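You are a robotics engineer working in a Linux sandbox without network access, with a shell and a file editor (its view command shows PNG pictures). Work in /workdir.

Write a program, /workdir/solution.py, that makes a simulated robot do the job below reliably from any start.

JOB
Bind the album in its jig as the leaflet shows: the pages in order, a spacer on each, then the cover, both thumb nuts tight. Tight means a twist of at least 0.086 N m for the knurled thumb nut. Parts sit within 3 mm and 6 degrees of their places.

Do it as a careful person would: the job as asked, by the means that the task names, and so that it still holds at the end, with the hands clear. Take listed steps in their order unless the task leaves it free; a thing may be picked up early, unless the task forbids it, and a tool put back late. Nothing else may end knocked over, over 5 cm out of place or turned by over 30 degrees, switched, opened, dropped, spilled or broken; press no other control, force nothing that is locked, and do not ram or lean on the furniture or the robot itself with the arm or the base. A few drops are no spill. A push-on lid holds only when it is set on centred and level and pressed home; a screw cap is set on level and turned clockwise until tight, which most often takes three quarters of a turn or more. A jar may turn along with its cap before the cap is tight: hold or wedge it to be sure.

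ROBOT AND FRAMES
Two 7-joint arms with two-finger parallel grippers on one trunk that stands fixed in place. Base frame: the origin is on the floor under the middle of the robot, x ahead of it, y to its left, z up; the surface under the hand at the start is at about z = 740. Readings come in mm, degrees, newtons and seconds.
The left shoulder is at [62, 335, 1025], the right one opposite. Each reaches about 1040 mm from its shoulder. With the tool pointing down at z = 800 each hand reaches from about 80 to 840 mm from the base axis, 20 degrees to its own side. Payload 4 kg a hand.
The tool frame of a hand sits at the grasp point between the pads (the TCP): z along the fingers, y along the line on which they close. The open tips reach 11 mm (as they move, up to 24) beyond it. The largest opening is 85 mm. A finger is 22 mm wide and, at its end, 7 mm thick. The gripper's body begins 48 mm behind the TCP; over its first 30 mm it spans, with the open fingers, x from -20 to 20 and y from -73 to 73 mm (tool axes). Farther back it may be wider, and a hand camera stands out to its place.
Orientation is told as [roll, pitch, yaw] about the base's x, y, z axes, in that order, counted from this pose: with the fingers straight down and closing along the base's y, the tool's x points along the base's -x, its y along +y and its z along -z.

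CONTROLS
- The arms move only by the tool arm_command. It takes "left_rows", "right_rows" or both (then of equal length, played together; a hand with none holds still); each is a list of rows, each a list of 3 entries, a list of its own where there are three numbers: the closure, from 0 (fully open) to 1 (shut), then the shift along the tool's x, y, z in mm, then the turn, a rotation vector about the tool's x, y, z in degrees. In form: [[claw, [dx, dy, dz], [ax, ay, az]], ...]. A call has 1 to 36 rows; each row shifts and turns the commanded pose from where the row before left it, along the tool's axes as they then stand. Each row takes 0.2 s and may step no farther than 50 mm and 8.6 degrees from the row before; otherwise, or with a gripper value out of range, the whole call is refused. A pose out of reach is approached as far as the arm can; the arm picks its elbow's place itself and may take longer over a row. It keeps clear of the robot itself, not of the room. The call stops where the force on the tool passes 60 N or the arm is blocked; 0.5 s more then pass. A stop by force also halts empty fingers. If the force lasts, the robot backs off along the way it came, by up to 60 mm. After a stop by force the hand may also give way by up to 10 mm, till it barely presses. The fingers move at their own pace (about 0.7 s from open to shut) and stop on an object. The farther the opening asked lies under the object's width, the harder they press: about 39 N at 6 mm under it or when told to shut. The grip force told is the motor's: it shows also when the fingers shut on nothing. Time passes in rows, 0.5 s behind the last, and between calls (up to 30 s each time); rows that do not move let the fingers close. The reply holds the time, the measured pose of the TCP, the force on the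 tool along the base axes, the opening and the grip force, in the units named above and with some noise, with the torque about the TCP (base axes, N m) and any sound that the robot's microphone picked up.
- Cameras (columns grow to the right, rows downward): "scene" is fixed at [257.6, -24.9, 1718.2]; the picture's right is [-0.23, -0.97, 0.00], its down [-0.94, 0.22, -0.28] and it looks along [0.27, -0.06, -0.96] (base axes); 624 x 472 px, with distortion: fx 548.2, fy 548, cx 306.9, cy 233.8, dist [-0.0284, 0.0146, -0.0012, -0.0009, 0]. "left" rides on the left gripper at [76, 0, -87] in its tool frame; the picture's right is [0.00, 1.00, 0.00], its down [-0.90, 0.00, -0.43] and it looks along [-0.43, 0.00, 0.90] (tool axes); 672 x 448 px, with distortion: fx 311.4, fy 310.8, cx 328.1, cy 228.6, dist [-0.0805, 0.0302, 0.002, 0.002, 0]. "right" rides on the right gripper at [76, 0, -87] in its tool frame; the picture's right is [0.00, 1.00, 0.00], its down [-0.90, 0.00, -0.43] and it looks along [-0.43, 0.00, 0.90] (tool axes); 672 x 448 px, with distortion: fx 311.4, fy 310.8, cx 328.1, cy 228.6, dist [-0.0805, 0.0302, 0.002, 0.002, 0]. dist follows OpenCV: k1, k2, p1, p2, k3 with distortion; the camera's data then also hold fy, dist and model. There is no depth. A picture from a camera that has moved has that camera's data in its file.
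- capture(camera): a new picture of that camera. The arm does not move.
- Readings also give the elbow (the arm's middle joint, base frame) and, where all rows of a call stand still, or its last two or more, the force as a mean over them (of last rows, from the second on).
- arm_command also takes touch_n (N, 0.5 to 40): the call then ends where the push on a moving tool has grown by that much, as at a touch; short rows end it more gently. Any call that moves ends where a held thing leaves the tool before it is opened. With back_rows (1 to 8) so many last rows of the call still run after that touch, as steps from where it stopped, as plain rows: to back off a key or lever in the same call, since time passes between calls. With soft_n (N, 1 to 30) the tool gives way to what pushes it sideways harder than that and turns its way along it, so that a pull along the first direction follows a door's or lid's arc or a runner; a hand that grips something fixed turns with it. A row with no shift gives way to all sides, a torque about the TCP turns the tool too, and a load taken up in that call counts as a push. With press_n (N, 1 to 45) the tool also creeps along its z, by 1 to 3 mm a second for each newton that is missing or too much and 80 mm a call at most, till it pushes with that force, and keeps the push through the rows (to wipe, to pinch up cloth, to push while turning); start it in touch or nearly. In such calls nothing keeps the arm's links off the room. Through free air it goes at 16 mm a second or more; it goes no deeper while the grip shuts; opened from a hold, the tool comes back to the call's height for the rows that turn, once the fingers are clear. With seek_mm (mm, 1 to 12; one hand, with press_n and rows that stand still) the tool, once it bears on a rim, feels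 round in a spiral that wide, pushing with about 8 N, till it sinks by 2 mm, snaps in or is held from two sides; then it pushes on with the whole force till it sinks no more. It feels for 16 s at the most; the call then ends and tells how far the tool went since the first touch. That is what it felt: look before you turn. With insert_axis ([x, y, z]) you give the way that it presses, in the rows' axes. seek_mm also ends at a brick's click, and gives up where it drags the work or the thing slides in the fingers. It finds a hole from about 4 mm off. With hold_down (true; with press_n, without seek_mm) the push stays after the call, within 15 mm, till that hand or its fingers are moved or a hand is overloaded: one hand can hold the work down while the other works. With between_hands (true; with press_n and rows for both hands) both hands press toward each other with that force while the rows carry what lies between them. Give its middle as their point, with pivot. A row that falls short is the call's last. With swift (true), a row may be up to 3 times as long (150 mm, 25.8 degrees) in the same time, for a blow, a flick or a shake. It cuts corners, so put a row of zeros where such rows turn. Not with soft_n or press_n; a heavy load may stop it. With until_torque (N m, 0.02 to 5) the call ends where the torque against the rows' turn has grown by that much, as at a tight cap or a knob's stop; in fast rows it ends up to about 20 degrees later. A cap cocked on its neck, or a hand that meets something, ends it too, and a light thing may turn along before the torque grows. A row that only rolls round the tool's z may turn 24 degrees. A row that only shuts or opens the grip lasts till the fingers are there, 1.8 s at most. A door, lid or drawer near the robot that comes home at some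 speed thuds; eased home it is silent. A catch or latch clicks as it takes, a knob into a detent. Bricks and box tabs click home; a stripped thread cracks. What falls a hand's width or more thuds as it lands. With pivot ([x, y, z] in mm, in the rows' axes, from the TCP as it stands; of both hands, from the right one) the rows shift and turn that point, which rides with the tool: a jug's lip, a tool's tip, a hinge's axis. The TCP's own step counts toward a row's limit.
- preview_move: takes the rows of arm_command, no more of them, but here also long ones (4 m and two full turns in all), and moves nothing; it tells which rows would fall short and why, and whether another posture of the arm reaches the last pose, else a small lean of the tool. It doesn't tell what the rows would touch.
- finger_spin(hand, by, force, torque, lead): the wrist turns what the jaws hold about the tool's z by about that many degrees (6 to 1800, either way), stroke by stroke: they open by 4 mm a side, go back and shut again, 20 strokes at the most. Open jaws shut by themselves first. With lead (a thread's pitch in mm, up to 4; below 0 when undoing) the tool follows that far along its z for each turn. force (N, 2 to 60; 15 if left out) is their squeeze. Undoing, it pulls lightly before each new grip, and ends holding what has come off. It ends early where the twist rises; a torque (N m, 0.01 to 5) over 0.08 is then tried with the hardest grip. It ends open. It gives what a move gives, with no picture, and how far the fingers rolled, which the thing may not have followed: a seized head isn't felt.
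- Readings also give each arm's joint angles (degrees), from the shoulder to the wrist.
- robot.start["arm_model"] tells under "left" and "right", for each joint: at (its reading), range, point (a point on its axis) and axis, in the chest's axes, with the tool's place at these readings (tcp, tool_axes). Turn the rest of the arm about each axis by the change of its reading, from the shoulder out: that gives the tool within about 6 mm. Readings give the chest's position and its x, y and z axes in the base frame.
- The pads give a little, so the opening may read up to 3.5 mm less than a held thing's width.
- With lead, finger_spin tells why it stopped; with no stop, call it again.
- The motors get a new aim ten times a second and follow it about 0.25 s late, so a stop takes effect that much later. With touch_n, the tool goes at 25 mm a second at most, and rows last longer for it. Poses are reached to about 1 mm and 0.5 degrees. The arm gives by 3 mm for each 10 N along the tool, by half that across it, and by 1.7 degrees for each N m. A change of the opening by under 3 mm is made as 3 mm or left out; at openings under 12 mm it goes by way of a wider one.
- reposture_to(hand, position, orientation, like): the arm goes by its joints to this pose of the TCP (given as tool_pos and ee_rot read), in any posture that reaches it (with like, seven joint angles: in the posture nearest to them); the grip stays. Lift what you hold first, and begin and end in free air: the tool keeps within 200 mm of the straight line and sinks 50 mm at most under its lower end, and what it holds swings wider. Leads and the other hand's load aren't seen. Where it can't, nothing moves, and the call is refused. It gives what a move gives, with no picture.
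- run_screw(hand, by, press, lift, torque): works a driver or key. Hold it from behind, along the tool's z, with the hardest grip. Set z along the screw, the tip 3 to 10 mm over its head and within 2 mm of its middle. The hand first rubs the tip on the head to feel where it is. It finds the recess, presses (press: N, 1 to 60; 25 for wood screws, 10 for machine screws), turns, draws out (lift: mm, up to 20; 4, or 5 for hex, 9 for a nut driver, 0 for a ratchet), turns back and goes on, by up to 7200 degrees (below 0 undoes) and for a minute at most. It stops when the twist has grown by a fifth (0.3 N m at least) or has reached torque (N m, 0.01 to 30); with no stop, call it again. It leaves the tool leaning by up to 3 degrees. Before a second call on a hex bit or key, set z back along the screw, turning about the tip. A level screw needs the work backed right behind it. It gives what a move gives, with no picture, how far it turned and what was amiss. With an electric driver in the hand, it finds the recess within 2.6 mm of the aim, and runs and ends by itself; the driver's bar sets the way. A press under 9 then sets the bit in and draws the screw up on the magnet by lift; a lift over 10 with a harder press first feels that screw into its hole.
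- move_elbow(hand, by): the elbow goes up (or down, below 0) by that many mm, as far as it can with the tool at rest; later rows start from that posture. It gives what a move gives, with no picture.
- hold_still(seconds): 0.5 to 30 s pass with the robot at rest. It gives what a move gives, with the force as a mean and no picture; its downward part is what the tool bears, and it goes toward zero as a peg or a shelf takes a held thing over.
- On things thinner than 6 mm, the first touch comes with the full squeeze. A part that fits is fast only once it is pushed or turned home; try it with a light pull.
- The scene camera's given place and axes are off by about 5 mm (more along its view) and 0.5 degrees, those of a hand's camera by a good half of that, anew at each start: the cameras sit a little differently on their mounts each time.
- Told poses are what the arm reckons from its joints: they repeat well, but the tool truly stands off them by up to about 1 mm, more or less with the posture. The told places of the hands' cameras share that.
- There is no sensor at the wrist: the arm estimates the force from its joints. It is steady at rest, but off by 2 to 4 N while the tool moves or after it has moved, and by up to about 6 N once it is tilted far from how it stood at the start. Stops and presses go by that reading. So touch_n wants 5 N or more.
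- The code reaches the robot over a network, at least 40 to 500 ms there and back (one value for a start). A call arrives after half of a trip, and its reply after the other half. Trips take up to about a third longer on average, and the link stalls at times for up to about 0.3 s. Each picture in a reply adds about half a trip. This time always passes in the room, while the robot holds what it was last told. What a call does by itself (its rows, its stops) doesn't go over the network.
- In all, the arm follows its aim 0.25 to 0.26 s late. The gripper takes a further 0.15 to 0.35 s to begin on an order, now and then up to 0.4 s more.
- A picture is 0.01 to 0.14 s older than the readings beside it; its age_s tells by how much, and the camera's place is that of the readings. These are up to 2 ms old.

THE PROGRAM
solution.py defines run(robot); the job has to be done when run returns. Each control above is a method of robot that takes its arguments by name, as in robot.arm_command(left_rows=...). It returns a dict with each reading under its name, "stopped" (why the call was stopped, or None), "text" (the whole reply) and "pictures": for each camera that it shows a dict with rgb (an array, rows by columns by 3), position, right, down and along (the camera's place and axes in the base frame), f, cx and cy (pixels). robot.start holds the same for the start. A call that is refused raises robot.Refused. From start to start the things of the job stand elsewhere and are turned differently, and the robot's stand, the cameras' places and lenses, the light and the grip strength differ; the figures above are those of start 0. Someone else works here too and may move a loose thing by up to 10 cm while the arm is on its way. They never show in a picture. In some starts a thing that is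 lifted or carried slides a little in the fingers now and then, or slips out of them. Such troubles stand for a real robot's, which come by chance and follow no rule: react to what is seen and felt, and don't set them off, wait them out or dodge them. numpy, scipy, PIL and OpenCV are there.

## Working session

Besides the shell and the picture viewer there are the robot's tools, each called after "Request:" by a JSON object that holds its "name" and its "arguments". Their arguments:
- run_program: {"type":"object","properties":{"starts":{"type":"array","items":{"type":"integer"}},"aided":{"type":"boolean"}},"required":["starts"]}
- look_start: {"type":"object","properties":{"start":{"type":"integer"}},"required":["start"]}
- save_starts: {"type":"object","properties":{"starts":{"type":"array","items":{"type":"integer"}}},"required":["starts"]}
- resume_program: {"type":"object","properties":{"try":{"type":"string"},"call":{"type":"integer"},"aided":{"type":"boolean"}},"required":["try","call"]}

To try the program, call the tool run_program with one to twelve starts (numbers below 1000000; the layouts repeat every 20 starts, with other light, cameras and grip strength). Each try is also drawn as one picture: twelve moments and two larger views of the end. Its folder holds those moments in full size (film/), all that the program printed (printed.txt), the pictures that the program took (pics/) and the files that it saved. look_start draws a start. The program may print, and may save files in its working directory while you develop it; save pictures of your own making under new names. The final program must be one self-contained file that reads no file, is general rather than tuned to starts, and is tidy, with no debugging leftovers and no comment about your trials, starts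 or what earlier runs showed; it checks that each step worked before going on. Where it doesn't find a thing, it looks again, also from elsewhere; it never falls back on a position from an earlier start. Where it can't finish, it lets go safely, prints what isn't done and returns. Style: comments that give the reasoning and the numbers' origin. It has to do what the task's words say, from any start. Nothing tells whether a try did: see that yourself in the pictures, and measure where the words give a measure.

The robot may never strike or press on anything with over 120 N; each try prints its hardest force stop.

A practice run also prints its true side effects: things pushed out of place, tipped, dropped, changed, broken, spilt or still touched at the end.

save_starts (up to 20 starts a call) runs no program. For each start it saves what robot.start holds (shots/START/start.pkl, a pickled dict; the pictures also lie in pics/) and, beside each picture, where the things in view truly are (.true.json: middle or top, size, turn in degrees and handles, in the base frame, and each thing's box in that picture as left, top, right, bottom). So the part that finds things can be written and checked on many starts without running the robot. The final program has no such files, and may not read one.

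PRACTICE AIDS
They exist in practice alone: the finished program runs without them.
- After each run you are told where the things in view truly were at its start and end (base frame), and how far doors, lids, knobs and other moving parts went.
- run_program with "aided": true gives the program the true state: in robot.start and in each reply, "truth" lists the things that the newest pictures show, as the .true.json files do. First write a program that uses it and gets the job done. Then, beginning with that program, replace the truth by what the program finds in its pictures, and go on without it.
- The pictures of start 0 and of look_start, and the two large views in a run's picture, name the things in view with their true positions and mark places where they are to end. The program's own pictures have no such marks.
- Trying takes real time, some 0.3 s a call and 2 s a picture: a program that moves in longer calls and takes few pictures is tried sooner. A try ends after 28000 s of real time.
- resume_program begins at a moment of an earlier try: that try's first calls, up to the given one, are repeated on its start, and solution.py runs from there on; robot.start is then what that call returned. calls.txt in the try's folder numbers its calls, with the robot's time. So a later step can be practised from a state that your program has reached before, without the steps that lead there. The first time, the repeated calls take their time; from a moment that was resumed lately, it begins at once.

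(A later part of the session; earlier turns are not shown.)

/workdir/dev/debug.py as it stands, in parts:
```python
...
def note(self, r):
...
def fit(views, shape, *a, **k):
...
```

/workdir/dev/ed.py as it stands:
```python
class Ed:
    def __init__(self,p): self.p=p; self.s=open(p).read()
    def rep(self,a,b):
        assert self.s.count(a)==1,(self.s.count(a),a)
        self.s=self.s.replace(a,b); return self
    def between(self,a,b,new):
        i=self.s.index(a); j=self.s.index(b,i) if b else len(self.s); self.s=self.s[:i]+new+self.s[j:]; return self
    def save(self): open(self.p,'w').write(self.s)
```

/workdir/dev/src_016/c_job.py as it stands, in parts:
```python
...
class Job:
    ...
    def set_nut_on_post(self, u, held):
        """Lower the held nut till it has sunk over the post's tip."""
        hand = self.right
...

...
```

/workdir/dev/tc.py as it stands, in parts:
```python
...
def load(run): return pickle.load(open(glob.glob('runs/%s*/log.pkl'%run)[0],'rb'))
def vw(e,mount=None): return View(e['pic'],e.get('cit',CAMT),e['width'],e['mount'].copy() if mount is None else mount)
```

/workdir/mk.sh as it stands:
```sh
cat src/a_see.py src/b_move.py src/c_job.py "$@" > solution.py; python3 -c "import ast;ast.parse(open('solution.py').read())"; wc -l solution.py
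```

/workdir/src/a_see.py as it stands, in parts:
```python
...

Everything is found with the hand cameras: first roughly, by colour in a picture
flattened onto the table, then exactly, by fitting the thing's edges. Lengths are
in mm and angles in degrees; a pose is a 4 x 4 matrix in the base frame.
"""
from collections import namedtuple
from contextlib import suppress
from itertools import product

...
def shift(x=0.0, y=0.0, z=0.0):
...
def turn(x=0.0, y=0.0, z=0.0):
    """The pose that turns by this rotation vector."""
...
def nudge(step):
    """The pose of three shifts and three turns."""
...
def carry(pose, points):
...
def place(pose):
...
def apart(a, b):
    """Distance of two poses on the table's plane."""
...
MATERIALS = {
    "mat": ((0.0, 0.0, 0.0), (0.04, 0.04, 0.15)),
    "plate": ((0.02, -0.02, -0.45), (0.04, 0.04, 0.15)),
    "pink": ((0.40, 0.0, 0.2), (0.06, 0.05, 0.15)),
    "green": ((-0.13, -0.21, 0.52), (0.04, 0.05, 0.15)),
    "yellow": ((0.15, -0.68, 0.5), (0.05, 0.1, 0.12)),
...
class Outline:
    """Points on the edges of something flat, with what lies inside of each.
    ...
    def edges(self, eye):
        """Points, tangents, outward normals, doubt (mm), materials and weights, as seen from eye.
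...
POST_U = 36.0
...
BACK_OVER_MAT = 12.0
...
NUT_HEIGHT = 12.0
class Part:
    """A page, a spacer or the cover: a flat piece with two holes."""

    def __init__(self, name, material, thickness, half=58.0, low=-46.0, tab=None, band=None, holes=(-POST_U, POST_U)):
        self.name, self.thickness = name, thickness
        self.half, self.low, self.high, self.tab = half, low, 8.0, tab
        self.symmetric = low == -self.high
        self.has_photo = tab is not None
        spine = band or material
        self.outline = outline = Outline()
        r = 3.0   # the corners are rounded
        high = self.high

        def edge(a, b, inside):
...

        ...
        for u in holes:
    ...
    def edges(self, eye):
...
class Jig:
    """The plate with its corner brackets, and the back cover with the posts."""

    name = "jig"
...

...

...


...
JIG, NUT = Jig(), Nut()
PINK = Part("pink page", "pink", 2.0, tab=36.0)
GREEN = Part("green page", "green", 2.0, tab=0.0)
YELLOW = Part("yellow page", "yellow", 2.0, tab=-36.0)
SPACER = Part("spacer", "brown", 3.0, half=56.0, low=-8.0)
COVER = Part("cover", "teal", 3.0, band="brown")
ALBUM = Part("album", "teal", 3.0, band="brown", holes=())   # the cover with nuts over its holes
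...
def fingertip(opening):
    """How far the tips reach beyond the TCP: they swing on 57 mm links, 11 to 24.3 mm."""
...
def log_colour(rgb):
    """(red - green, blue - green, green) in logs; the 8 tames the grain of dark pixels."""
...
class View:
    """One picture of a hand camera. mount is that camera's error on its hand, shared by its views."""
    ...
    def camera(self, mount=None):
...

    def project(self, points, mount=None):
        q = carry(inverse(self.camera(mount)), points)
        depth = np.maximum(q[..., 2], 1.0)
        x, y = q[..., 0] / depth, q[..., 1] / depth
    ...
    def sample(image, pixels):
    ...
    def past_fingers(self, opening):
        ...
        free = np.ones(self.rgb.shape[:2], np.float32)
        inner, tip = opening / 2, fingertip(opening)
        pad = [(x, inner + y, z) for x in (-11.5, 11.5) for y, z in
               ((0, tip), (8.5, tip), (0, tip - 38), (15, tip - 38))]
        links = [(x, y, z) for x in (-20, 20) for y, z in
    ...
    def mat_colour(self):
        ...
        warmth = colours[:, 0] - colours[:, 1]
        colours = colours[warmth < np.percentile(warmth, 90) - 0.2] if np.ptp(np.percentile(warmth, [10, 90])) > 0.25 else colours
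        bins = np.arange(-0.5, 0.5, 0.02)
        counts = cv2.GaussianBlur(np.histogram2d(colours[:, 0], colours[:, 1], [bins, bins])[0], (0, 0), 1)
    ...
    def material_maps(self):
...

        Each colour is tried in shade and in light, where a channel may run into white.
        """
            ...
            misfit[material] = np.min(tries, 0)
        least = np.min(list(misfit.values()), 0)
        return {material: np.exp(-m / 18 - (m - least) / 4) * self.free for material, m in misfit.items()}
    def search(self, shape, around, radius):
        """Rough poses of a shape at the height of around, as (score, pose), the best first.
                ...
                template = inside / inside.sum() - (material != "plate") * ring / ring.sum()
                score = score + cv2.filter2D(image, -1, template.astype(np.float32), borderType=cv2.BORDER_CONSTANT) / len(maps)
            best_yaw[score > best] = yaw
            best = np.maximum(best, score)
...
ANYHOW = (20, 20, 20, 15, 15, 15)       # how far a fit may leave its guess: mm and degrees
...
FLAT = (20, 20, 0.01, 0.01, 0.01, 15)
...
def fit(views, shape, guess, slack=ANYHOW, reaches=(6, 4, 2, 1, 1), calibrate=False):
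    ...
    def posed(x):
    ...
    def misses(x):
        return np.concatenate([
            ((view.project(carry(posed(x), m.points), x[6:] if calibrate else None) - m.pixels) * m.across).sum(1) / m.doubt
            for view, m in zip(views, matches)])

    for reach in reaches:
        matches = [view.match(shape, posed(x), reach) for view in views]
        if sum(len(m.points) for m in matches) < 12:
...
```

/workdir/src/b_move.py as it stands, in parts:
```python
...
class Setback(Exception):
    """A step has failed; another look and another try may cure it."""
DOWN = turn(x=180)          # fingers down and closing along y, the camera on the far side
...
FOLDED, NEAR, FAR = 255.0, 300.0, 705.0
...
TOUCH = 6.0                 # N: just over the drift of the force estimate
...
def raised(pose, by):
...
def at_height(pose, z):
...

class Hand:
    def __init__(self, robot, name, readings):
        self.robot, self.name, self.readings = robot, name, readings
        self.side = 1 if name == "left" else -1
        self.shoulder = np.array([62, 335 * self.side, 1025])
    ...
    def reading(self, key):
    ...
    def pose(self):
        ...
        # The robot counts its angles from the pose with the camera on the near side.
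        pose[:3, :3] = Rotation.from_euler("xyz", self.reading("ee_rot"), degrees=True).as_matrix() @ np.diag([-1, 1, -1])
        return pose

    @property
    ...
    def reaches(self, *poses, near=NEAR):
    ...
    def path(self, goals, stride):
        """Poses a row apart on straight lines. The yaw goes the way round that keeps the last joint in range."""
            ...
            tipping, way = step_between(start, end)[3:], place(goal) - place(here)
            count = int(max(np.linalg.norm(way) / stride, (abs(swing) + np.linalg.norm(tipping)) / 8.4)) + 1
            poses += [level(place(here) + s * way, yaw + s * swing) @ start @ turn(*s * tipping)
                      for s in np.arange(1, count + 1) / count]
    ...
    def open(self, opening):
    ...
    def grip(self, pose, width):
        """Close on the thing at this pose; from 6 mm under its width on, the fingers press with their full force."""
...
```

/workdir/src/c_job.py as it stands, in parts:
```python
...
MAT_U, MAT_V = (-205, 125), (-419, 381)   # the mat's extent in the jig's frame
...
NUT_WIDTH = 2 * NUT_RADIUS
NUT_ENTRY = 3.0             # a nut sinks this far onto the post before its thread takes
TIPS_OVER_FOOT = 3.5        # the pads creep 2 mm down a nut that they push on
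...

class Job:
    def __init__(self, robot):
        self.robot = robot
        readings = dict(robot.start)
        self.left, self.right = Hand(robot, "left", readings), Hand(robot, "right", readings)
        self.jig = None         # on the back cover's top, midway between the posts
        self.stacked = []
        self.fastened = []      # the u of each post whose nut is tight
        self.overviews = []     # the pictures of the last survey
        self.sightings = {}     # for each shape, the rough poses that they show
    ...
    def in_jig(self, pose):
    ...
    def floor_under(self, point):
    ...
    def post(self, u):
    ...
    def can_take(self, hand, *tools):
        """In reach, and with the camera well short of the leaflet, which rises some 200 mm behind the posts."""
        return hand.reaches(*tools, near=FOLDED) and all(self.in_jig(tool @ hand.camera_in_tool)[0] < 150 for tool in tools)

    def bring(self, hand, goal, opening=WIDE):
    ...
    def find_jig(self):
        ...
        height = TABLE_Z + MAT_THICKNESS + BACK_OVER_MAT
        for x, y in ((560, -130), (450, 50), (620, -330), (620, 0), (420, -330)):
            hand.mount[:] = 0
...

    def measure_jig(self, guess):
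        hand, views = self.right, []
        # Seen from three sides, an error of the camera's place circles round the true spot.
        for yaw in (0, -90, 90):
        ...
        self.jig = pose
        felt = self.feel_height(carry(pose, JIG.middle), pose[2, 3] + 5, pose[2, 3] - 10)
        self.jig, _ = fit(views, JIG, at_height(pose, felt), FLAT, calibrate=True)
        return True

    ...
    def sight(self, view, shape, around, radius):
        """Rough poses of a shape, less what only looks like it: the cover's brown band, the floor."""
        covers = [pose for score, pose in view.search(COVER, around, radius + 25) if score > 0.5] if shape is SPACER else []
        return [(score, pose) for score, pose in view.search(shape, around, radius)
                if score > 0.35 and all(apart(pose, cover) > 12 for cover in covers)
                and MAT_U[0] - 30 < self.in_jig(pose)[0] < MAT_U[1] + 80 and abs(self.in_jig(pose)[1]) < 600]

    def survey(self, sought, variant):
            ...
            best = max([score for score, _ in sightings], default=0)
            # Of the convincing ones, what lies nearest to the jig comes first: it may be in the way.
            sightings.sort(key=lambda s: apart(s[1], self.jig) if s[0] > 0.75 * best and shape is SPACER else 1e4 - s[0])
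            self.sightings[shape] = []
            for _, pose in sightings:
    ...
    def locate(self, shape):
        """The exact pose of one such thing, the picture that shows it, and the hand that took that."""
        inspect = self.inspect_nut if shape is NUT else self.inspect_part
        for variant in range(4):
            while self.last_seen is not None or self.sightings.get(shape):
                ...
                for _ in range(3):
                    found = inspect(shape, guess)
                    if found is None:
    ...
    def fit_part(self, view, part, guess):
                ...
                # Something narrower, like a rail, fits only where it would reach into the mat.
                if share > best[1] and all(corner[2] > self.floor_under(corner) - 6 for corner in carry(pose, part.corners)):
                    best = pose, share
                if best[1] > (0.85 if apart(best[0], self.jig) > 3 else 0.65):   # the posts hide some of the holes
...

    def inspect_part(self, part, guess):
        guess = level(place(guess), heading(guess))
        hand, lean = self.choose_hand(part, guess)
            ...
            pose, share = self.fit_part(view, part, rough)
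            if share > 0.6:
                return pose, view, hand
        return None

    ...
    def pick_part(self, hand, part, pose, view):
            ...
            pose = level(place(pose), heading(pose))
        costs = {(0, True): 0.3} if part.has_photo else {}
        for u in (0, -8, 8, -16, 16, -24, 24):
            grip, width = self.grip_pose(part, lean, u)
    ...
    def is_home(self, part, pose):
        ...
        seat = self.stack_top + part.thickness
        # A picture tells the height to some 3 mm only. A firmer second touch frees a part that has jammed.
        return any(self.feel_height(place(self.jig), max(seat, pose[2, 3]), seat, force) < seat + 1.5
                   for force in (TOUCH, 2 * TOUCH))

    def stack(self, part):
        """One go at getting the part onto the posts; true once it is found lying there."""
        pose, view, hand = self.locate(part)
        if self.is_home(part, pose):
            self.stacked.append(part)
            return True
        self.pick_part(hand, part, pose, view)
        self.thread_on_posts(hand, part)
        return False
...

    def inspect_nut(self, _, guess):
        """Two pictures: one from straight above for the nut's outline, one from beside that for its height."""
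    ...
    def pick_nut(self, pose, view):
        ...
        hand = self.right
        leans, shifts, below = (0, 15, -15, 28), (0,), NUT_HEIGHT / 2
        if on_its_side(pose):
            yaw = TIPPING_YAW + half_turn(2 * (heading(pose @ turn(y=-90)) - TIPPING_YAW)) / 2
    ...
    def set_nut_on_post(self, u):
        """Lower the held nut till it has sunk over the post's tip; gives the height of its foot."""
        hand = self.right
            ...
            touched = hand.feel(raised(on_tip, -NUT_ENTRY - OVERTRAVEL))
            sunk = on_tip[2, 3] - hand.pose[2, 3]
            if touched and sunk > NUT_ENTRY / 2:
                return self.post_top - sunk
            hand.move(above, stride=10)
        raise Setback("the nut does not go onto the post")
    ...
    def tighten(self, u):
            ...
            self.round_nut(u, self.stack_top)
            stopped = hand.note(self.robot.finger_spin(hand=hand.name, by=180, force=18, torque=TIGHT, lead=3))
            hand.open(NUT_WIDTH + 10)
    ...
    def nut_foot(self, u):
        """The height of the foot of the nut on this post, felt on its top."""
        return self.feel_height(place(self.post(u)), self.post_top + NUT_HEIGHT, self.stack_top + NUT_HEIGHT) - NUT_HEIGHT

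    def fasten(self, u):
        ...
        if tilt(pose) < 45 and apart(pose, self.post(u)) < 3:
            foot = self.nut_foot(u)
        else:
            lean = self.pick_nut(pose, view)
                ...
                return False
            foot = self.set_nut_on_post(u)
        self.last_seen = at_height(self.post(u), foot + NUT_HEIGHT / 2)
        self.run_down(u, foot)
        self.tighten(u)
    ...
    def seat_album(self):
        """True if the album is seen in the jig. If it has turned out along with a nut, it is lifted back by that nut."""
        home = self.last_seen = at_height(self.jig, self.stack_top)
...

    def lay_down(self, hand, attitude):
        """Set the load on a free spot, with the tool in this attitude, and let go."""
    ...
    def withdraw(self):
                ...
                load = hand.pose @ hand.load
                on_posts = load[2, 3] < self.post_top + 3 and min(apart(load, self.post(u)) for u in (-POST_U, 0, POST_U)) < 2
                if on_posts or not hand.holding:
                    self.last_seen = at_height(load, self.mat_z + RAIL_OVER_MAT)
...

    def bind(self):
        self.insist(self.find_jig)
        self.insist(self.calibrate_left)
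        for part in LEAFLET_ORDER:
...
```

```bash
cd /workdir && cat > dev/t24.py <<'E'
import sys; sys.path.insert(0,'dev')
from tc import *
import a_see
def maps(kind):
    def f(self):
        misfit={}
        top=max(235,np.percentile(self.rgb[::3,::3],99))
        T={'A':((-0.25,255),(-0.1,255),(0.05,255),(0.05,235)),'B':((-0.25,top),(-0.1,top),(0.05,top)),'C':((-0.25,top),(-0.1,top),(0.05,top))}[kind]
        for material,(ratio,spread) in MATERIALS.items():
            red,blue,green=self.mat+ratio; tries=[]
            for light,white in T:
                rgb=np.exp(green+light+np.array([red,0,blue]))-8
                sp=np.float32(spread)
                if kind=='C' and rgb[1]>white: sp=sp.copy(); sp[2]=max(0.05,sp[2]-np.log(rgb[1]/white))
                off=(self.colours-log_colour(np.clip(rgb,0,white)))/sp
                tries.append(np.einsum("ijk,ijk->ij",off,off))
            misfit[material]=np.min(tries,0)
        least=np.min(list(misfit.values()),0)
        return {m_:np.exp(-m/18-(m-least)/4)*self.free for m_,m in misfit.items()}
    return f
NAMES={'pink album page':PINK,'green album page':GREEN,'yellow album page':YELLOW,'spacer strip':SPACER,'front cover':COVER}
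def one(run):
    L=load(run); out=[]
    S=[e for e in L if e['by']=='overlook' and e['jig'] is not None][:2]
    for kind in 'ABC':
        View.material_maps=maps(kind); res={}
        for k,e in enumerate(S):
            v=vw(e); around=carry(e['jig'],(-50,(-210,170)[k],0))
            for name in ('pink album page','green album page','yellow album page'):
                sh=NAMES[name]; T=[np.array(t['centre'][:2]) for e2 in S for t in e2['truth'] if t['name']==name]
                r=res.setdefault(name,[0,0])
                for sc,p in v.search(sh,around,330):
                    c=carry(p,sh.middle)[:2]; ok=any(np.linalg.norm(c-t)<15 for t in T)
                    r[not ok]=max(r[not ok],sc)
        out.append(kind+' '+' '.join('%.2f/%.2f'%tuple(r) for r in res.values()))
    return run+' %3.0f  '%max(np.exp(vw(e).mat[2])-8 for e in S)+'  '.join(out)
if __name__=='__main__':
    from multiprocessing import Pool
    cv2.setNumThreads(1)
    runs=[d[5:] for a in sys.argv[1:] for d in sorted(glob.glob('runs/%s_*'%a))]
    with Pool(2) as p:
        for l in p.imap(one,runs): print(l,flush=True)
E
time python3 dev/t24.py 033 025
```

```text
033_start115 157  A 0.93/0.00 0.80/0.33 0.78/0.00  B 0.92/0.00 0.76/0.42 0.72/0.00  C 0.92/0.00 0.76/0.39 0.70/0.00
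033_start117 205  A 0.85/0.86 0.43/0.85 0.77/0.49  B 0.91/0.86 0.58/0.86 0.67/0.37  C 0.91/0.86 0.89/0.86 0.65/0.36
033_start118 133  A 0.94/0.00 0.91/0.00 0.86/0.00  B 0.93/0.00 0.90/0.00 0.86/0.00  C 0.93/0.00 0.90/0.00 0.86/0.00
033_start119 154  A 0.92/0.00 0.85/0.51 0.83/0.00  B 0.90/0.00 0.73/0.30 0.82/0.00  C 0.90/0.00 0.76/0.31 0.78/0.00
033_start120 142  A 0.93/0.00 0.91/0.00 0.88/0.00  B 0.92/0.00 0.90/0.00 0.87/0.00  C 0.92/0.00 0.90/0.00 0.87/0.00
033_start121 167  A 0.94/0.00 0.87/0.61 0.87/0.00  B 0.93/0.00 0.89/0.00 0.80/0.00  C 0.93/0.00 0.87/0.00 0.79/0.00
033_start122 124  A 0.92/0.00 0.90/0.00 0.88/0.00  B 0.92/0.00 0.90/0.00 0.88/0.00  C 0.92/0.00 0.90/0.00 0.88/0.00
033_start123 124  A 0.93/0.00 0.87/0.00 0.80/0.00  B 0.93/0.00 0.87/0.00 0.80/0.00  C 0.93/0.00 0.87/0.00 0.80/0.00
033_start124 139  A 0.94/0.00 0.93/0.00 0.88/0.00  B 0.94/0.00 0.92/0.00 0.87/0.00  C 0.94/0.00 0.92/0.00 0.87/0.00
033_start125 161  A 0.91/0.27 0.83/0.60 0.81/0.00  B 0.92/0.00 0.76/0.64 0.76/0.00  C 0.92/0.00 0.77/0.64 0.72/0.00
033_start126 146  A 0.92/0.00 0.92/0.00 0.89/0.00  B 0.92/0.00 0.91/0.00 0.86/0.00  C 0.92/0.00 0.89/0.00 0.84/0.00
033_start129 139  A 0.94/0.00 0.88/0.00 0.87/0.00  B 0.93/0.00 0.88/0.00 0.87/0.00  C 0.93/0.00 0.88/0.00 0.87/0.00
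025_start100 125  A 0.93/0.00 0.91/0.00 0.90/0.00  B 0.93/0.00 0.91/0.00 0.87/0.00  C 0.93/0.00 0.91/0.00 0.87/0.00
025_start102 160  A 0.93/0.00 0.76/0.28 0.88/0.00  B 0.92/0.00 0.80/0.00 0.85/0.00  C 0.92/0.00 0.79/0.00 0.82/0.00
025_start103 142  A 0.94/0.00 0.93/0.00 0.88/0.00  B 0.93/0.00 0.90/0.00 0.87/0.00  C 0.93/0.00 0.90/0.00 0.87/0.00
025_start106 145  A 0.94/0.00 0.91/0.00 0.89/0.00  B 0.94/0.00 0.90/0.00 0.88/0.00  C 0.94/0.00 0.90/0.00 0.87/0.00
025_start108 130  A 0.94/0.00 0.91/0.00 0.86/0.00  B 0.94/0.00 0.91/0.00 0.86/0.00  C 0.94/0.00 0.91/0.00 0.86/0.00
025_start110 150  A 0.92/0.00 0.89/0.00 0.90/0.00  B 0.92/0.00 0.89/0.00 0.88/0.00  C 0.92/0.00 0.88/0.00 0.88/0.00
025_start111 145  A 0.94/0.00 0.91/0.00 0.87/0.00  B 0.94/0.00 0.92/0.00 0.86/0.00  C 0.94/0.00 0.92/0.00 0.86/0.00
025_start112 144  A 0.93/0.00 0.91/0.00 0.82/0.00  B 0.93/0.00 0.91/0.00 0.81/0.00  C 0.93/0.00 0.90/0.00 0.80/0.00
025_start113 181  A 0.88/0.46 0.63/0.72 0.84/0.27  B 0.91/0.29 0.73/0.78 0.72/0.00  C 0.91/0.30 0.82/0.82 0.70/0.00
025_start114 159  A 0.93/0.00 0.87/0.31 0.89/0.00  B 0.93/0.00 0.90/0.27 0.87/0.00  C 0.93/0.00 0.91/0.00 0.86/0.00
025_start115 157  A 0.93/0.00 0.80/0.34 0.78/0.00  B 0.92/0.00 0.75/0.41 0.73/0.00  C 0.92/0.00 0.75/0.38 0.69/0.00
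025_start116 149  A 0.93/0.00 0.92/0.36 0.87/0.00  B 0.91/0.00 0.90/0.28 0.84/0.00  C 0.91/0.00 0.90/0.00 0.81/0.00
real	1m29.377s
user	2m54.456s
sys	0m1.249s
```

```bash
cd /workdir && cat > dev/t25.py <<'E'
import glob,re,sys,numpy as np,collections
S=collections.defaultdict(list); G=[]
for d in sorted(sum([glob.glob('runs/%s_*'%a) for a in sys.argv[1:]],[])):
    last=None;n=0;cur=None
    for l in open(d+'/trace.txt'):
        if ' feel_height ' in l and 'RAISED' not in l:
            cur=float(l.split('->')[1].split()[0])
            if last is None: last=cur; z0=cur
        elif ' is_home ' in l and 'True' in l:
            S[n].append(cur-last); last=cur; n+=1
        elif ' set_nut_on_post ' in l and 'RAISED' not in l: G.append(float(l.split('->')[1].split()[0])-z0-18)
for k,v in S.items(): print(k,len(v),'%.2f %.2f %.2f'%(min(v),np.median(v),max(v)))
print(np.round(sorted(G),1))
E
python3 dev/t25.py 023 025 033
```

```text
0 30 1.59 1.83 2.25
1 30 2.51 2.90 3.09
2 30 1.61 1.95 2.29
3 30 2.52 2.90 3.07
4 30 1.50 1.92 2.28
5 28 2.58 2.93 3.25
6 28 2.59 2.95 3.20
[4.2 4.5 4.5 4.5 4.5 4.6 4.7 4.7 4.7 4.7 4.7 4.7 4.8 4.8 4.8 4.8 4.8 4.8
 4.9 4.9 4.9 4.9 4.9 4.9 4.9 4.9 5.  5.  5.  5.  5.  5.1 5.1 5.1 5.1 5.1
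 5.1 5.2 5.2 5.2 5.2 5.2 5.2 5.2 5.2 5.2 5.2 5.3 5.3 5.3 5.4 5.5 5.5 5.5
 5.6]
```

```bash
cd /workdir && rm -rf dev/src_033 && cp -r src dev/src_033 && cat > dev/p34.py <<'E'
import sys; sys.path.insert(0,'dev')
from ed import Ed
e=Ed('src/a_see.py')
e.between('''        Each colour is tried in shade and in light''','''        least = np.min(list''','''        Each colour is tried in shade and in light. Where it would run into white,
        its spread in brightness is lost in the white too, or a bright mat would pass for it.
        """
        white = max(235, np.percentile(self.rgb[::3, ::3], 99))
        misfit = {}
        for material, (ratio, spread) in MATERIALS.items():
            red, blue, green = self.mat + ratio
            tries = []
            for light in (-0.25, -0.1, 0.05):
                rgb = np.exp(green + light + np.array([red, 0, blue])) - 8
                lost = np.clip(np.log(max(rgb[1], white) / white), 0, spread[2] - 0.05)
                off = (self.colours - log_colour(np.clip(rgb, 0, white))) / np.float32(spread - np.array([0, 0, lost]))
                tries.append(np.einsum("ijk,ijk->ij", off, off))
            misfit[material] = np.min(tries, 0)
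''').save()
e=Ed('src/c_job.py')
e.rep('NUT_ENTRY = 3.0 ','NUT_ENTRY = 3.2 ')
e.rep('''        self.stacked = []
''','''        self.stacked = []
        self.felt_top = None    # the height of the stack, as last felt
''')
e.rep('''        felt = self.feel_height(carry(pose, JIG.middle), pose[2, 3] + 5, pose[2, 3] - 10)
        self.jig, _ = fit(views, JIG, at_height(pose, felt), FLAT, calibrate=True)
''','''        self.felt_top = self.feel_height(carry(pose, JIG.middle), pose[2, 3] + 5, pose[2, 3] - 10)
        self.jig, _ = fit(views, JIG, at_height(pose, self.felt_top), FLAT, calibrate=True)
''')
e.rep('''        inspect = self.inspect_nut if shape is NUT else self.inspect_part
''','')
e.rep('''found = inspect(shape, guess)''','''found = self.inspect_nut(guess) if shape is NUT else self.inspect_part(shape, guess, picky=variant < 2)''')
e.rep('''    def inspect_part(self, part, guess):
''','''    def inspect_part(self, part, guess, picky):
        """A close look from where it would be gripped."""
''')
e.rep('''            if share > 0.6:
                return pose, view, hand
''','''            # In plain view nine tenths of the edges agree. On the posts, or half hidden, it may be two thirds.
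            if share > (0.75 if picky and not self.is_in_line(pose) else 0.55):
                return pose, view, hand
''')
e.between('''        # A picture tells the height to some 3 mm only.''','''    def stack(self, part)''','''        # A picture tells the height to some 3 mm only. A firmer second touch frees a part that has jammed.
        for force in (TOUCH, 2 * TOUCH):
            height = self.feel_height(place(self.jig), max(seat, pose[2, 3]), seat, force)
            if height < self.felt_top + part.thickness / 2:
                self.last_seen = None
                raise Setback(f"the stack has not grown, so what was seen is not the {part.name}")
            if height < seat + 1.5:
                self.felt_top = height
                return True
        return False

''')
e.rep('def inspect_nut(self, _, guess):','def inspect_nut(self, guess):')
e.rep('''post's tip; gives the height of its foot."""''','''post's tip."""''')
e.rep('''            sunk = on_tip[2, 3] - hand.pose[2, 3]
            if touched and sunk > NUT_ENTRY / 2:
                return self.post_top - sunk
''','''            if touched and hand.pose[2, 3] < on_tip[2, 3] - NUT_ENTRY / 2:
                return
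''')
e.rep('''            foot = self.nut_foot(u)
''','''            foot = self.nut_foot(u) - 0.5   # rather too low: the long strokes must not seat it
''')
e.rep('''            foot = self.set_nut_on_post(u)
''','''            self.set_nut_on_post(u)
            foot = self.post_top - NUT_ENTRY
''')
e.save()
E
python3 dev/p34.py && sh mk.sh dev/debug.py && cat > dev/t26.py <<'E'
# regression: refit logged close views with the new colour maps
import sys,re; sys.path.insert(0,'dev')
from tc import *
NAMES={p.name:p for p in (PINK,GREEN,YELLOW,SPACER,COVER,ALBUM,JIG)}
def one(run):
    L=load(run); out=[]; cur=None; best={}
    for l in open(glob.glob('runs/%s*/trace.txt'%run)[0]):
        if l.startswith('   look'): cur=int(l.split()[1])
        elif l.startswith('   fit'):
            name=l[7:].split('[')[0].strip(); x=np.array(l.split('[')[1].split(']')[0].split(),float); s=float(l.split()[-1])
            if s>best.get(cur,(0,))[0]: best[cur]=(s,name,x)
    for i,(s,name,x) in best.items():
        if s<0.55: continue
        v=vw(L[i]); sh=NAMES[name]; T=nudge(x)
        slack=(20,20,20,3,15,15) if sh.symmetric else ANYHOW
        p,s2=fit([v],sh,T@shift(1,1,0),slack,reaches=(5,3,2,1,1))
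        out.append((run,i,L[i]['by'],name,s,s2,np.linalg.norm((place(p)-place(T))[:2])))
    return out
if __name__=='__main__':
    from multiprocessing import Pool
    cv2.setNumThreads(1)
    runs=[d[5:] for a in sys.argv[1:] for d in sorted(glob.glob('runs/%s_*'%a))]
    with Pool(2) as p: R=sum(p.map(one,runs),[])
    d=np.array([r[5]-r[4] for r in R]); m=np.array([r[6] for r in R])
    print(len(R),'dshare',d.mean(),np.percentile(d,[0,1,5,50,95,100]),'move',np.percentile(m,[50,95,99,100]))
    for r in sorted(R,key=lambda r:r[5]-r[4])[:8]: print(r)
    print()
    for r in sorted(R,key=lambda r:r[5])[:8]: print(r)
E
time python3 dev/t26.py 033 025
```

```text
1397 solution.py
768 dshare -0.000895320950585247 [-0.67 -0.03 -0.01  0.    0.01  0.08] move [0.01 0.05 0.18 1.56]
('033_start117', 23, 'inspect_part', 'green page', 0.67, 0.0, np.float64(1.3961552644783954))
('025_start106', 30, 'see_in_hand', 'spacer', 0.92, np.float64(0.8674636481821694), np.float64(0.011723621356972727))
('033_start129', 32, 'see_in_hand', 'spacer', 0.9, np.float64(0.8477215505311756), np.float64(0.23321727458203892))
('033_start117', 20, 'see_in_hand', 'spacer', 0.88, np.float64(0.8335732288346868), np.float64(0.01592753636589523))
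('033_start117', 18, 'see_in_hand', 'spacer', 0.84, np.float64(0.7973857492720248), np.float64(0.003548001829365605))
('033_start121', 14, 'see_in_hand', 'spacer', 0.91, np.float64(0.8754211373176262), np.float64(0.24039676248320282))
('033_start122', 32, 'inspect_part', 'spacer', 0.76, np.float64(0.7290483080287553), np.float64(1.5614337929008628))
('033_start125', 17, 'see_in_hand', 'spacer', 0.88, np.float64(0.8536683859665307), np.float64(0.014212592596018805))

('033_start117', 23, 'inspect_part', 'green page', 0.67, 0.0, np.float64(1.3961552644783954))
('033_start121', 31, 'inspect_part', 'spacer', 0.64, np.float64(0.621490060859632), np.float64(0.020257479176235608))
('033_start129', 25, 'inspect_part', 'spacer', 0.7, np.float64(0.6989048299942736), np.float64(0.03534463290828175))
('025_start116', 23, 'inspect_part', 'spacer', 0.71, np.float64(0.7076951434198392), np.float64(0.003222767522499196))
('033_start125', 35, 'inspect_part', 'spacer', 0.71, np.float64(0.7143188096383041), np.float64(0.00300322905009349))
('025_start102', 31, 'inspect_part', 'spacer', 0.72, np.float64(0.7186573646279051), np.float64(0.012990029840864753))
('025_start100', 31, 'inspect_part', 'spacer', 0.71, np.float64(0.7204844014959163), np.float64(0.036030018275859416))
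('033_start122', 32, 'inspect_part', 'spacer', 0.76, np.float64(0.7290483080287553), np.float64(1.5614337929008628))
real	1m4.136s
user	2m3.292s
sys	0m1.317s
```

```bash
cd /workdir && cat > dev/lint.py <<'E'
import ast,re,sys,collections
s=open(sys.argv[1]).read(); t=ast.parse(s)
for i,l in enumerate(s.split('\n'),1):
    if len(l)>120: print('long',i,len(l),l.strip()[:70])
words=collections.Counter(re.findall(r'[A-Za-z_]\w*',s))
for n in ast.walk(t):
    names=[]
    if isinstance(n,(ast.FunctionDef,ast.ClassDef)): names=[n.name]
    elif isinstance(n,ast.Name) and isinstance(n.ctx,ast.Store): names=[n.id]
    elif isinstance(n,ast.Attribute) and isinstance(n.ctx,ast.Store): names=[n.attr]
    elif isinstance(n,ast.alias): names=[n.asname or n.name]
    for a in names:
        if words[a]<2: print('unused',a)
for f in ast.walk(t):
    if isinstance(f,ast.FunctionDef):
        st={n.id for n in ast.walk(f) if isinstance(n,ast.Name) and isinstance(n.ctx,ast.Store)}|{a.arg for a in f.args.args}
        ld={n.id for n in ast.walk(f) if isinstance(n,ast.Name) and isinstance(n.ctx,ast.Load)}
        if st-ld-{'_','self'}: print('local',f.name,st-ld-{'_','self'})
print([f.name for f in ast.walk(t) if isinstance(f,ast.FunctionDef) and not ast.get_docstring(f) and f.end_lineno-f.lineno>5])
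E
sh mk.sh && python3 dev/lint.py solution.py
```

```text
1332 solution.py
long 353 130 colours = colours[warmth < np.percentile(warmth, 90) - 0.2] if np.ptp(
long 406 128 score = score + cv2.filter2D(image, -1, template.astype(np.float32), b
long 503 124 ((view.project(carry(posed(x), m.points), x[6:] if calibrate else None
long 612 122 pose[:3, :3] = Rotation.from_euler("xyz", self.reading("ee_rot"), degr
long 787 124 return hand.reaches(*tools, near=FOLDED) and all(self.in_jig(tool @ ha
long 873 124 covers = [pose for score, pose in view.search(COVER, around, radius + 
long 891 121 sightings.sort(key=lambda s: apart(s[1], self.jig) if s[0] > 0.75 * be
long 905 123 found = self.inspect_nut(guess) if shape is NUT else self.inspect_part
long 952 125 if share > best[1] and all(corner[2] > self.floor_under(corner) - 6 fo
long 1206 122 return self.feel_height(place(self.post(u)), self.post_top + NUT_HEIGH
long 1234 121 """True if the album is seen in the jig. If it has turned out along wi
long 1256 127 bare = [view.sample(view.likeness["mat"], view.project(carry(spot, pat
long 1258 140 return np.max(bare, 0).mean() + hand.reaches(over @ attitude) + self.r
long 1280 126 on_posts = load[2, 3] < self.post_top + 3 and min(apart(load, self.pos
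['run', '__init__', '__init__', '__init__', 'project', '__init__', '__init__', 'measure_jig', 'bind']
```

```bash
cd /workdir && cat > dev/p35.py <<'E'
import sys; sys.path.insert(0,'dev')
from ed import Ed
e=Ed('src/a_see.py')
e.rep('''are
in mm''','''are
in mm''') if False else None
e.rep('''Everything is found with the hand cameras: first roughly, by colour in a picture
flattened onto the table, then exactly, by fitting the thing's edges. Lengths are
in mm and angles in degrees; a pose is a 4 x 4 matrix in the base frame.
''','''Everything is found with the hand cameras: first roughly, by colour in a picture
flattened onto the table, then exactly, by fitting the thing's edges. Each step
begins with a fresh look and is repeated till its result is seen and felt, which
also deals with things that were moved or have slipped from the fingers.

Lengths are in mm and angles in degrees; a pose is a 4 x 4 matrix in the base frame.
''')
e.rep('''    """A page, a spacer or the cover: a flat piece with two holes."""

    def __init__(self, name, material, thickness, half=58.0, low=-46.0, tab=None, band=None, holes=(-POST_U, POST_U)):
''','''    """A page, a spacer or the cover: a flat piece with two holes.

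    It reaches from -half to half in u, and from low to 8 in v. A page has a photo, and
    at u = tab a tab of 26 by 8 on its free edge; the cover has a band along its spine.
    """

    def __init__(self, name, material, thickness, half=58.0, low=-46.0, tab=None, band=None, holes=(-POST_U, POST_U)):
''')
e.rep('''    """The plate with its corner brackets, and the back cover with the posts."""
''','''    """The plate with its corner brackets, and the back cover with the posts; its frame is a part's."""
''')
e.rep('''        self.outline = outline = Outline()
        for su in (-1, 1):
''','''        self.outline = outline = Outline()
        # One quarter, measured on close pictures, is mirrored about the plate's middle at v = -19.
        for su in (-1, 1):
''')
e.rep('''COVER = Part("cover"''','''COVER = Part("cover"''')
e.rep('''    def project(self, points, mount=None):
''','''    def project(self, points, mount=None):
        """The pixels of points in the base frame, by OpenCV's lens model."""
''')
e.rep('''        inner, tip = opening / 2, fingertip(opening)
''','''        inner, tip = opening / 2, fingertip(opening)
        # Two boxes a side, from the gripper's given sizes with half a millimetre to spare.
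''')
e.rep('''        colours = colours[warmth < np.percentile(warmth, 90) - 0.2] if np.ptp(np.percentile(warmth, [10, 90])) > 0.25 else colours
''','''        cold, warm = np.percentile(warmth, [10, 90])
        if warm - cold > 0.25:   # wood is in view, which is warmer than the mat by 0.5
            colours = colours[warmth < warm - 0.2]
''')
e.rep('''                score = score + cv2.filter2D(image, -1, template.astype(np.float32), borderType=cv2.BORDER_CONSTANT) / len(maps)
''','''                template = np.float32(template / len(maps))
                score = score + cv2.filter2D(image, -1, template, borderType=cv2.BORDER_CONSTANT)
''')
e.rep('''        return np.concatenate([
            ((view.project(carry(posed(x), m.points), x[6:] if calibrate else None) - m.pixels) * m.across).sum(1) / m.doubt
            for view, m in zip(views, matches)])

    for reach in reaches:
''','''        pose, error = posed(x), x[6:] if calibrate else mount
        return np.concatenate([((view.project(carry(pose, m.points), error) - m.pixels) * m.across).sum(1) / m.doubt
                               for view, m in zip(views, matches)])

    # Gauss-Newton steps, with edges sought ever nearer and stray ones weighed down.
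    for reach in reaches:
''')
e.save()

e=Ed('src/b_move.py')
e.rep('''class Hand:
    def __init__''','''class Hand:
    """One arm with its gripper and camera. Both hands share the latest readings."""

    def __init__''')
e.rep('''        pose[:3, :3] = Rotation.from_euler("xyz", self.reading("ee_rot"), degrees=True).as_matrix() @ np.diag([-1, 1, -1])
        return pose
''','''        pose[:3, :3] = Rotation.from_euler("xyz", self.reading("ee_rot"), degrees=True).as_matrix()
        return pose @ turn(y=180)
''')
e.rep('''            count = int(max(np.linalg.norm(way) / stride, (abs(swing) + np.linalg.norm(tipping)) / 8.4)) + 1
''','''            # A row may turn by 8.6 degrees.
            count = int(max(np.linalg.norm(way) / stride, (abs(swing) + np.linalg.norm(tipping)) / 8.4)) + 1
''')
e.save()

e=Ed('src/c_job.py')
e.rep('''class Job:
    def __init__''','''class Job:
    """The steps of the binding, and what is known of the work so far."""

    def __init__''')
e.rep('''        return hand.reaches(*tools, near=FOLDED) and all(self.in_jig(tool @ hand.camera_in_tool)[0] < 150 for tool in tools)
''','''        return all(hand.reaches(tool, near=FOLDED) and self.in_jig(tool @ hand.camera_in_tool)[0] < 150
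                   for tool in tools)
''')
e.rep('''        for x, y in ((560, -130)''','''        # One picture from this high takes in the middle of the table; the others cover its corners.
        for x, y in ((560, -130)''')
e.rep('''    def measure_jig(self, guess):
''','''    def measure_jig(self, guess):
        """Take the exact pose of the jig; false if it is not at this guess."""
''')
e.rep('''        covers = [pose for score, pose in view.search(COVER, around, radius + 25) if score > 0.5] if shape is SPACER else []
        return [(score, pose) for score, pose in view.search(shape, around, radius)
                if score > 0.35 and all(apart(pose, cover) > 12 for cover in covers)
''','''        covers = view.search(COVER, around, radius + 25) if shape is SPACER else []
        return [(score, pose) for score, pose in view.search(shape, around, radius)
                if score > 0.35 and all(apart(pose, cover) > 12 for likely, cover in covers if likely > 0.5)
''')
e.rep('''            # Of the convincing ones, what lies nearest to the jig comes first: it may be in the way.
            sightings.sort(key=lambda s: apart(s[1], self.jig) if s[0] > 0.75 * best and shape is SPACER else 1e4 - s[0])
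''','''            sightings.sort(key=lambda s: -s[0])
            if shape is SPACER:   # of the convincing ones, the nearest to the jig comes first: it may be in the way
                sightings.sort(key=lambda s: apart(s[1], self.jig) if s[0] > 0.75 * best else np.inf)
''')
e.rep('''                    found = self.inspect_nut(guess) if shape is NUT else self.inspect_part(shape, guess, picky=variant < 2)
''','''                    found = self.inspect_nut(guess) if shape is NUT else self.inspect_part(shape, guess, variant < 2)
''')
e.rep('''        """A close look from where it would be gripped."""
''','''        """A close look from over where it would be gripped. Picky, it takes only a part in plain view."""
''')
e.rep('''                if share > best[1] and all(corner[2] > self.floor_under(corner) - 6 for corner in carry(pose, part.corners)):
''','''                sunk = max(self.floor_under(corner) - corner[2] for corner in carry(pose, part.corners))
                if share > best[1] and sunk < 6:
''')
e.rep('''        return self.feel_height(place(self.post(u)), self.post_top + NUT_HEIGHT, self.stack_top + NUT_HEIGHT) - NUT_HEIGHT
''','''        top = self.feel_height(place(self.post(u)), self.post_top + NUT_HEIGHT, self.stack_top + NUT_HEIGHT)
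        return top - NUT_HEIGHT
''')
e.rep('''"""True if the album is seen in the jig. If it has turned out along with a nut, it is lifted back by that nut."""''','''"""True if the album is seen in the jig. If it has turned out along with a nut, it is lifted back by one."""''')
e.between('''            bare = [view.sample(view.likeness["mat"]''','''    def lay_down''','''            points = carry(spot, patch)[None]
            bare = [view.sample(view.likeness["mat"], view.project(points)) > 0.1 for view in self.overviews]
            over = shift(*place(raised(spot, 30)))
            in_reach = hand.reaches(over @ attitude) + self.right.reaches(over @ DOWN)
            return np.max(bare, 0).mean() + in_reach - apart(spot, hand.pose) / 20000   # distance only breaks ties

        spots = [self.jig @ shift(MAT_U[0] + 70, v, -BACK_OVER_MAT) for v in range(-240, 241, 40)]
        return place(max(spots, key=worth))

''')
e.rep('''                on_posts = load[2, 3] < self.post_top + 3 and min(apart(load, self.post(u)) for u in (-POST_U, 0, POST_U)) < 2
''','''                # What is already threaded on the posts is left there.
                on_posts = (load[2, 3] < self.post_top + 3
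                            and min(apart(load, self.post(u)) for u in (-POST_U, 0, POST_U)) < 2)
''')
e.rep('''    def bind(self):
''','''    def bind(self):
        """The leaflet's steps in their order."""
''')
e.rep('''        costs = {(0, True): 0.3} if part.has_photo else {}
''','''        # A choice is a place along the spine and whether to grip by the photo's edges, which needs no room.
        # Costs are in shares of clutter; a grip off the middle, or one that has failed, counts against it.
        costs = {(0, True): 0.3} if part.has_photo else {}
''')
e.rep('''        leans, shifts, below = (0, 15, -15, 28), (0,), NUT_HEIGHT / 2
''','''        # The options stand in the order of preference. A nut that has fallen over is gripped so that it can be tipped.
        leans, shifts, below = (0, 15, -15, 28), (0,), NUT_HEIGHT / 2
''')
e.rep('''            stopped = hand.note(self.robot.finger_spin(''','''            # 18 N on the 18 mm knurl is enough to feel the twist rise; the robot then tries it with its hardest grip.
            stopped = hand.note(self.robot.finger_spin(''')
e.save()
E
python3 dev/p35.py && sh mk.sh && python3 dev/lint.py solution.py && python3 - <<'E'
import sys; sys.path.insert(0,'/workdir')
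import numpy as np, solution as s
print(np.round(s.turn(y=180),9))
E
sh mk.sh dev/debug.py
```

```text
1367 solution.py
['run', '__init__', '__init__', '__init__', '__init__', '__init__']
[[-1.  0.  0.  0.]
 [ 0.  1.  0.  0.]
 [-0.  0. -1.  0.]
 [ 0.  0.  0.  1.]]
1432 solution.py
```

```bash
cd /workdir && sed -i "s/from the gripper's given sizes with half a millimetre to spare/from the gripper's given sizes with a little to spare/" src/a_see.py && sh mk.sh dev/debug.py
```

```text
1432 solution.py
```

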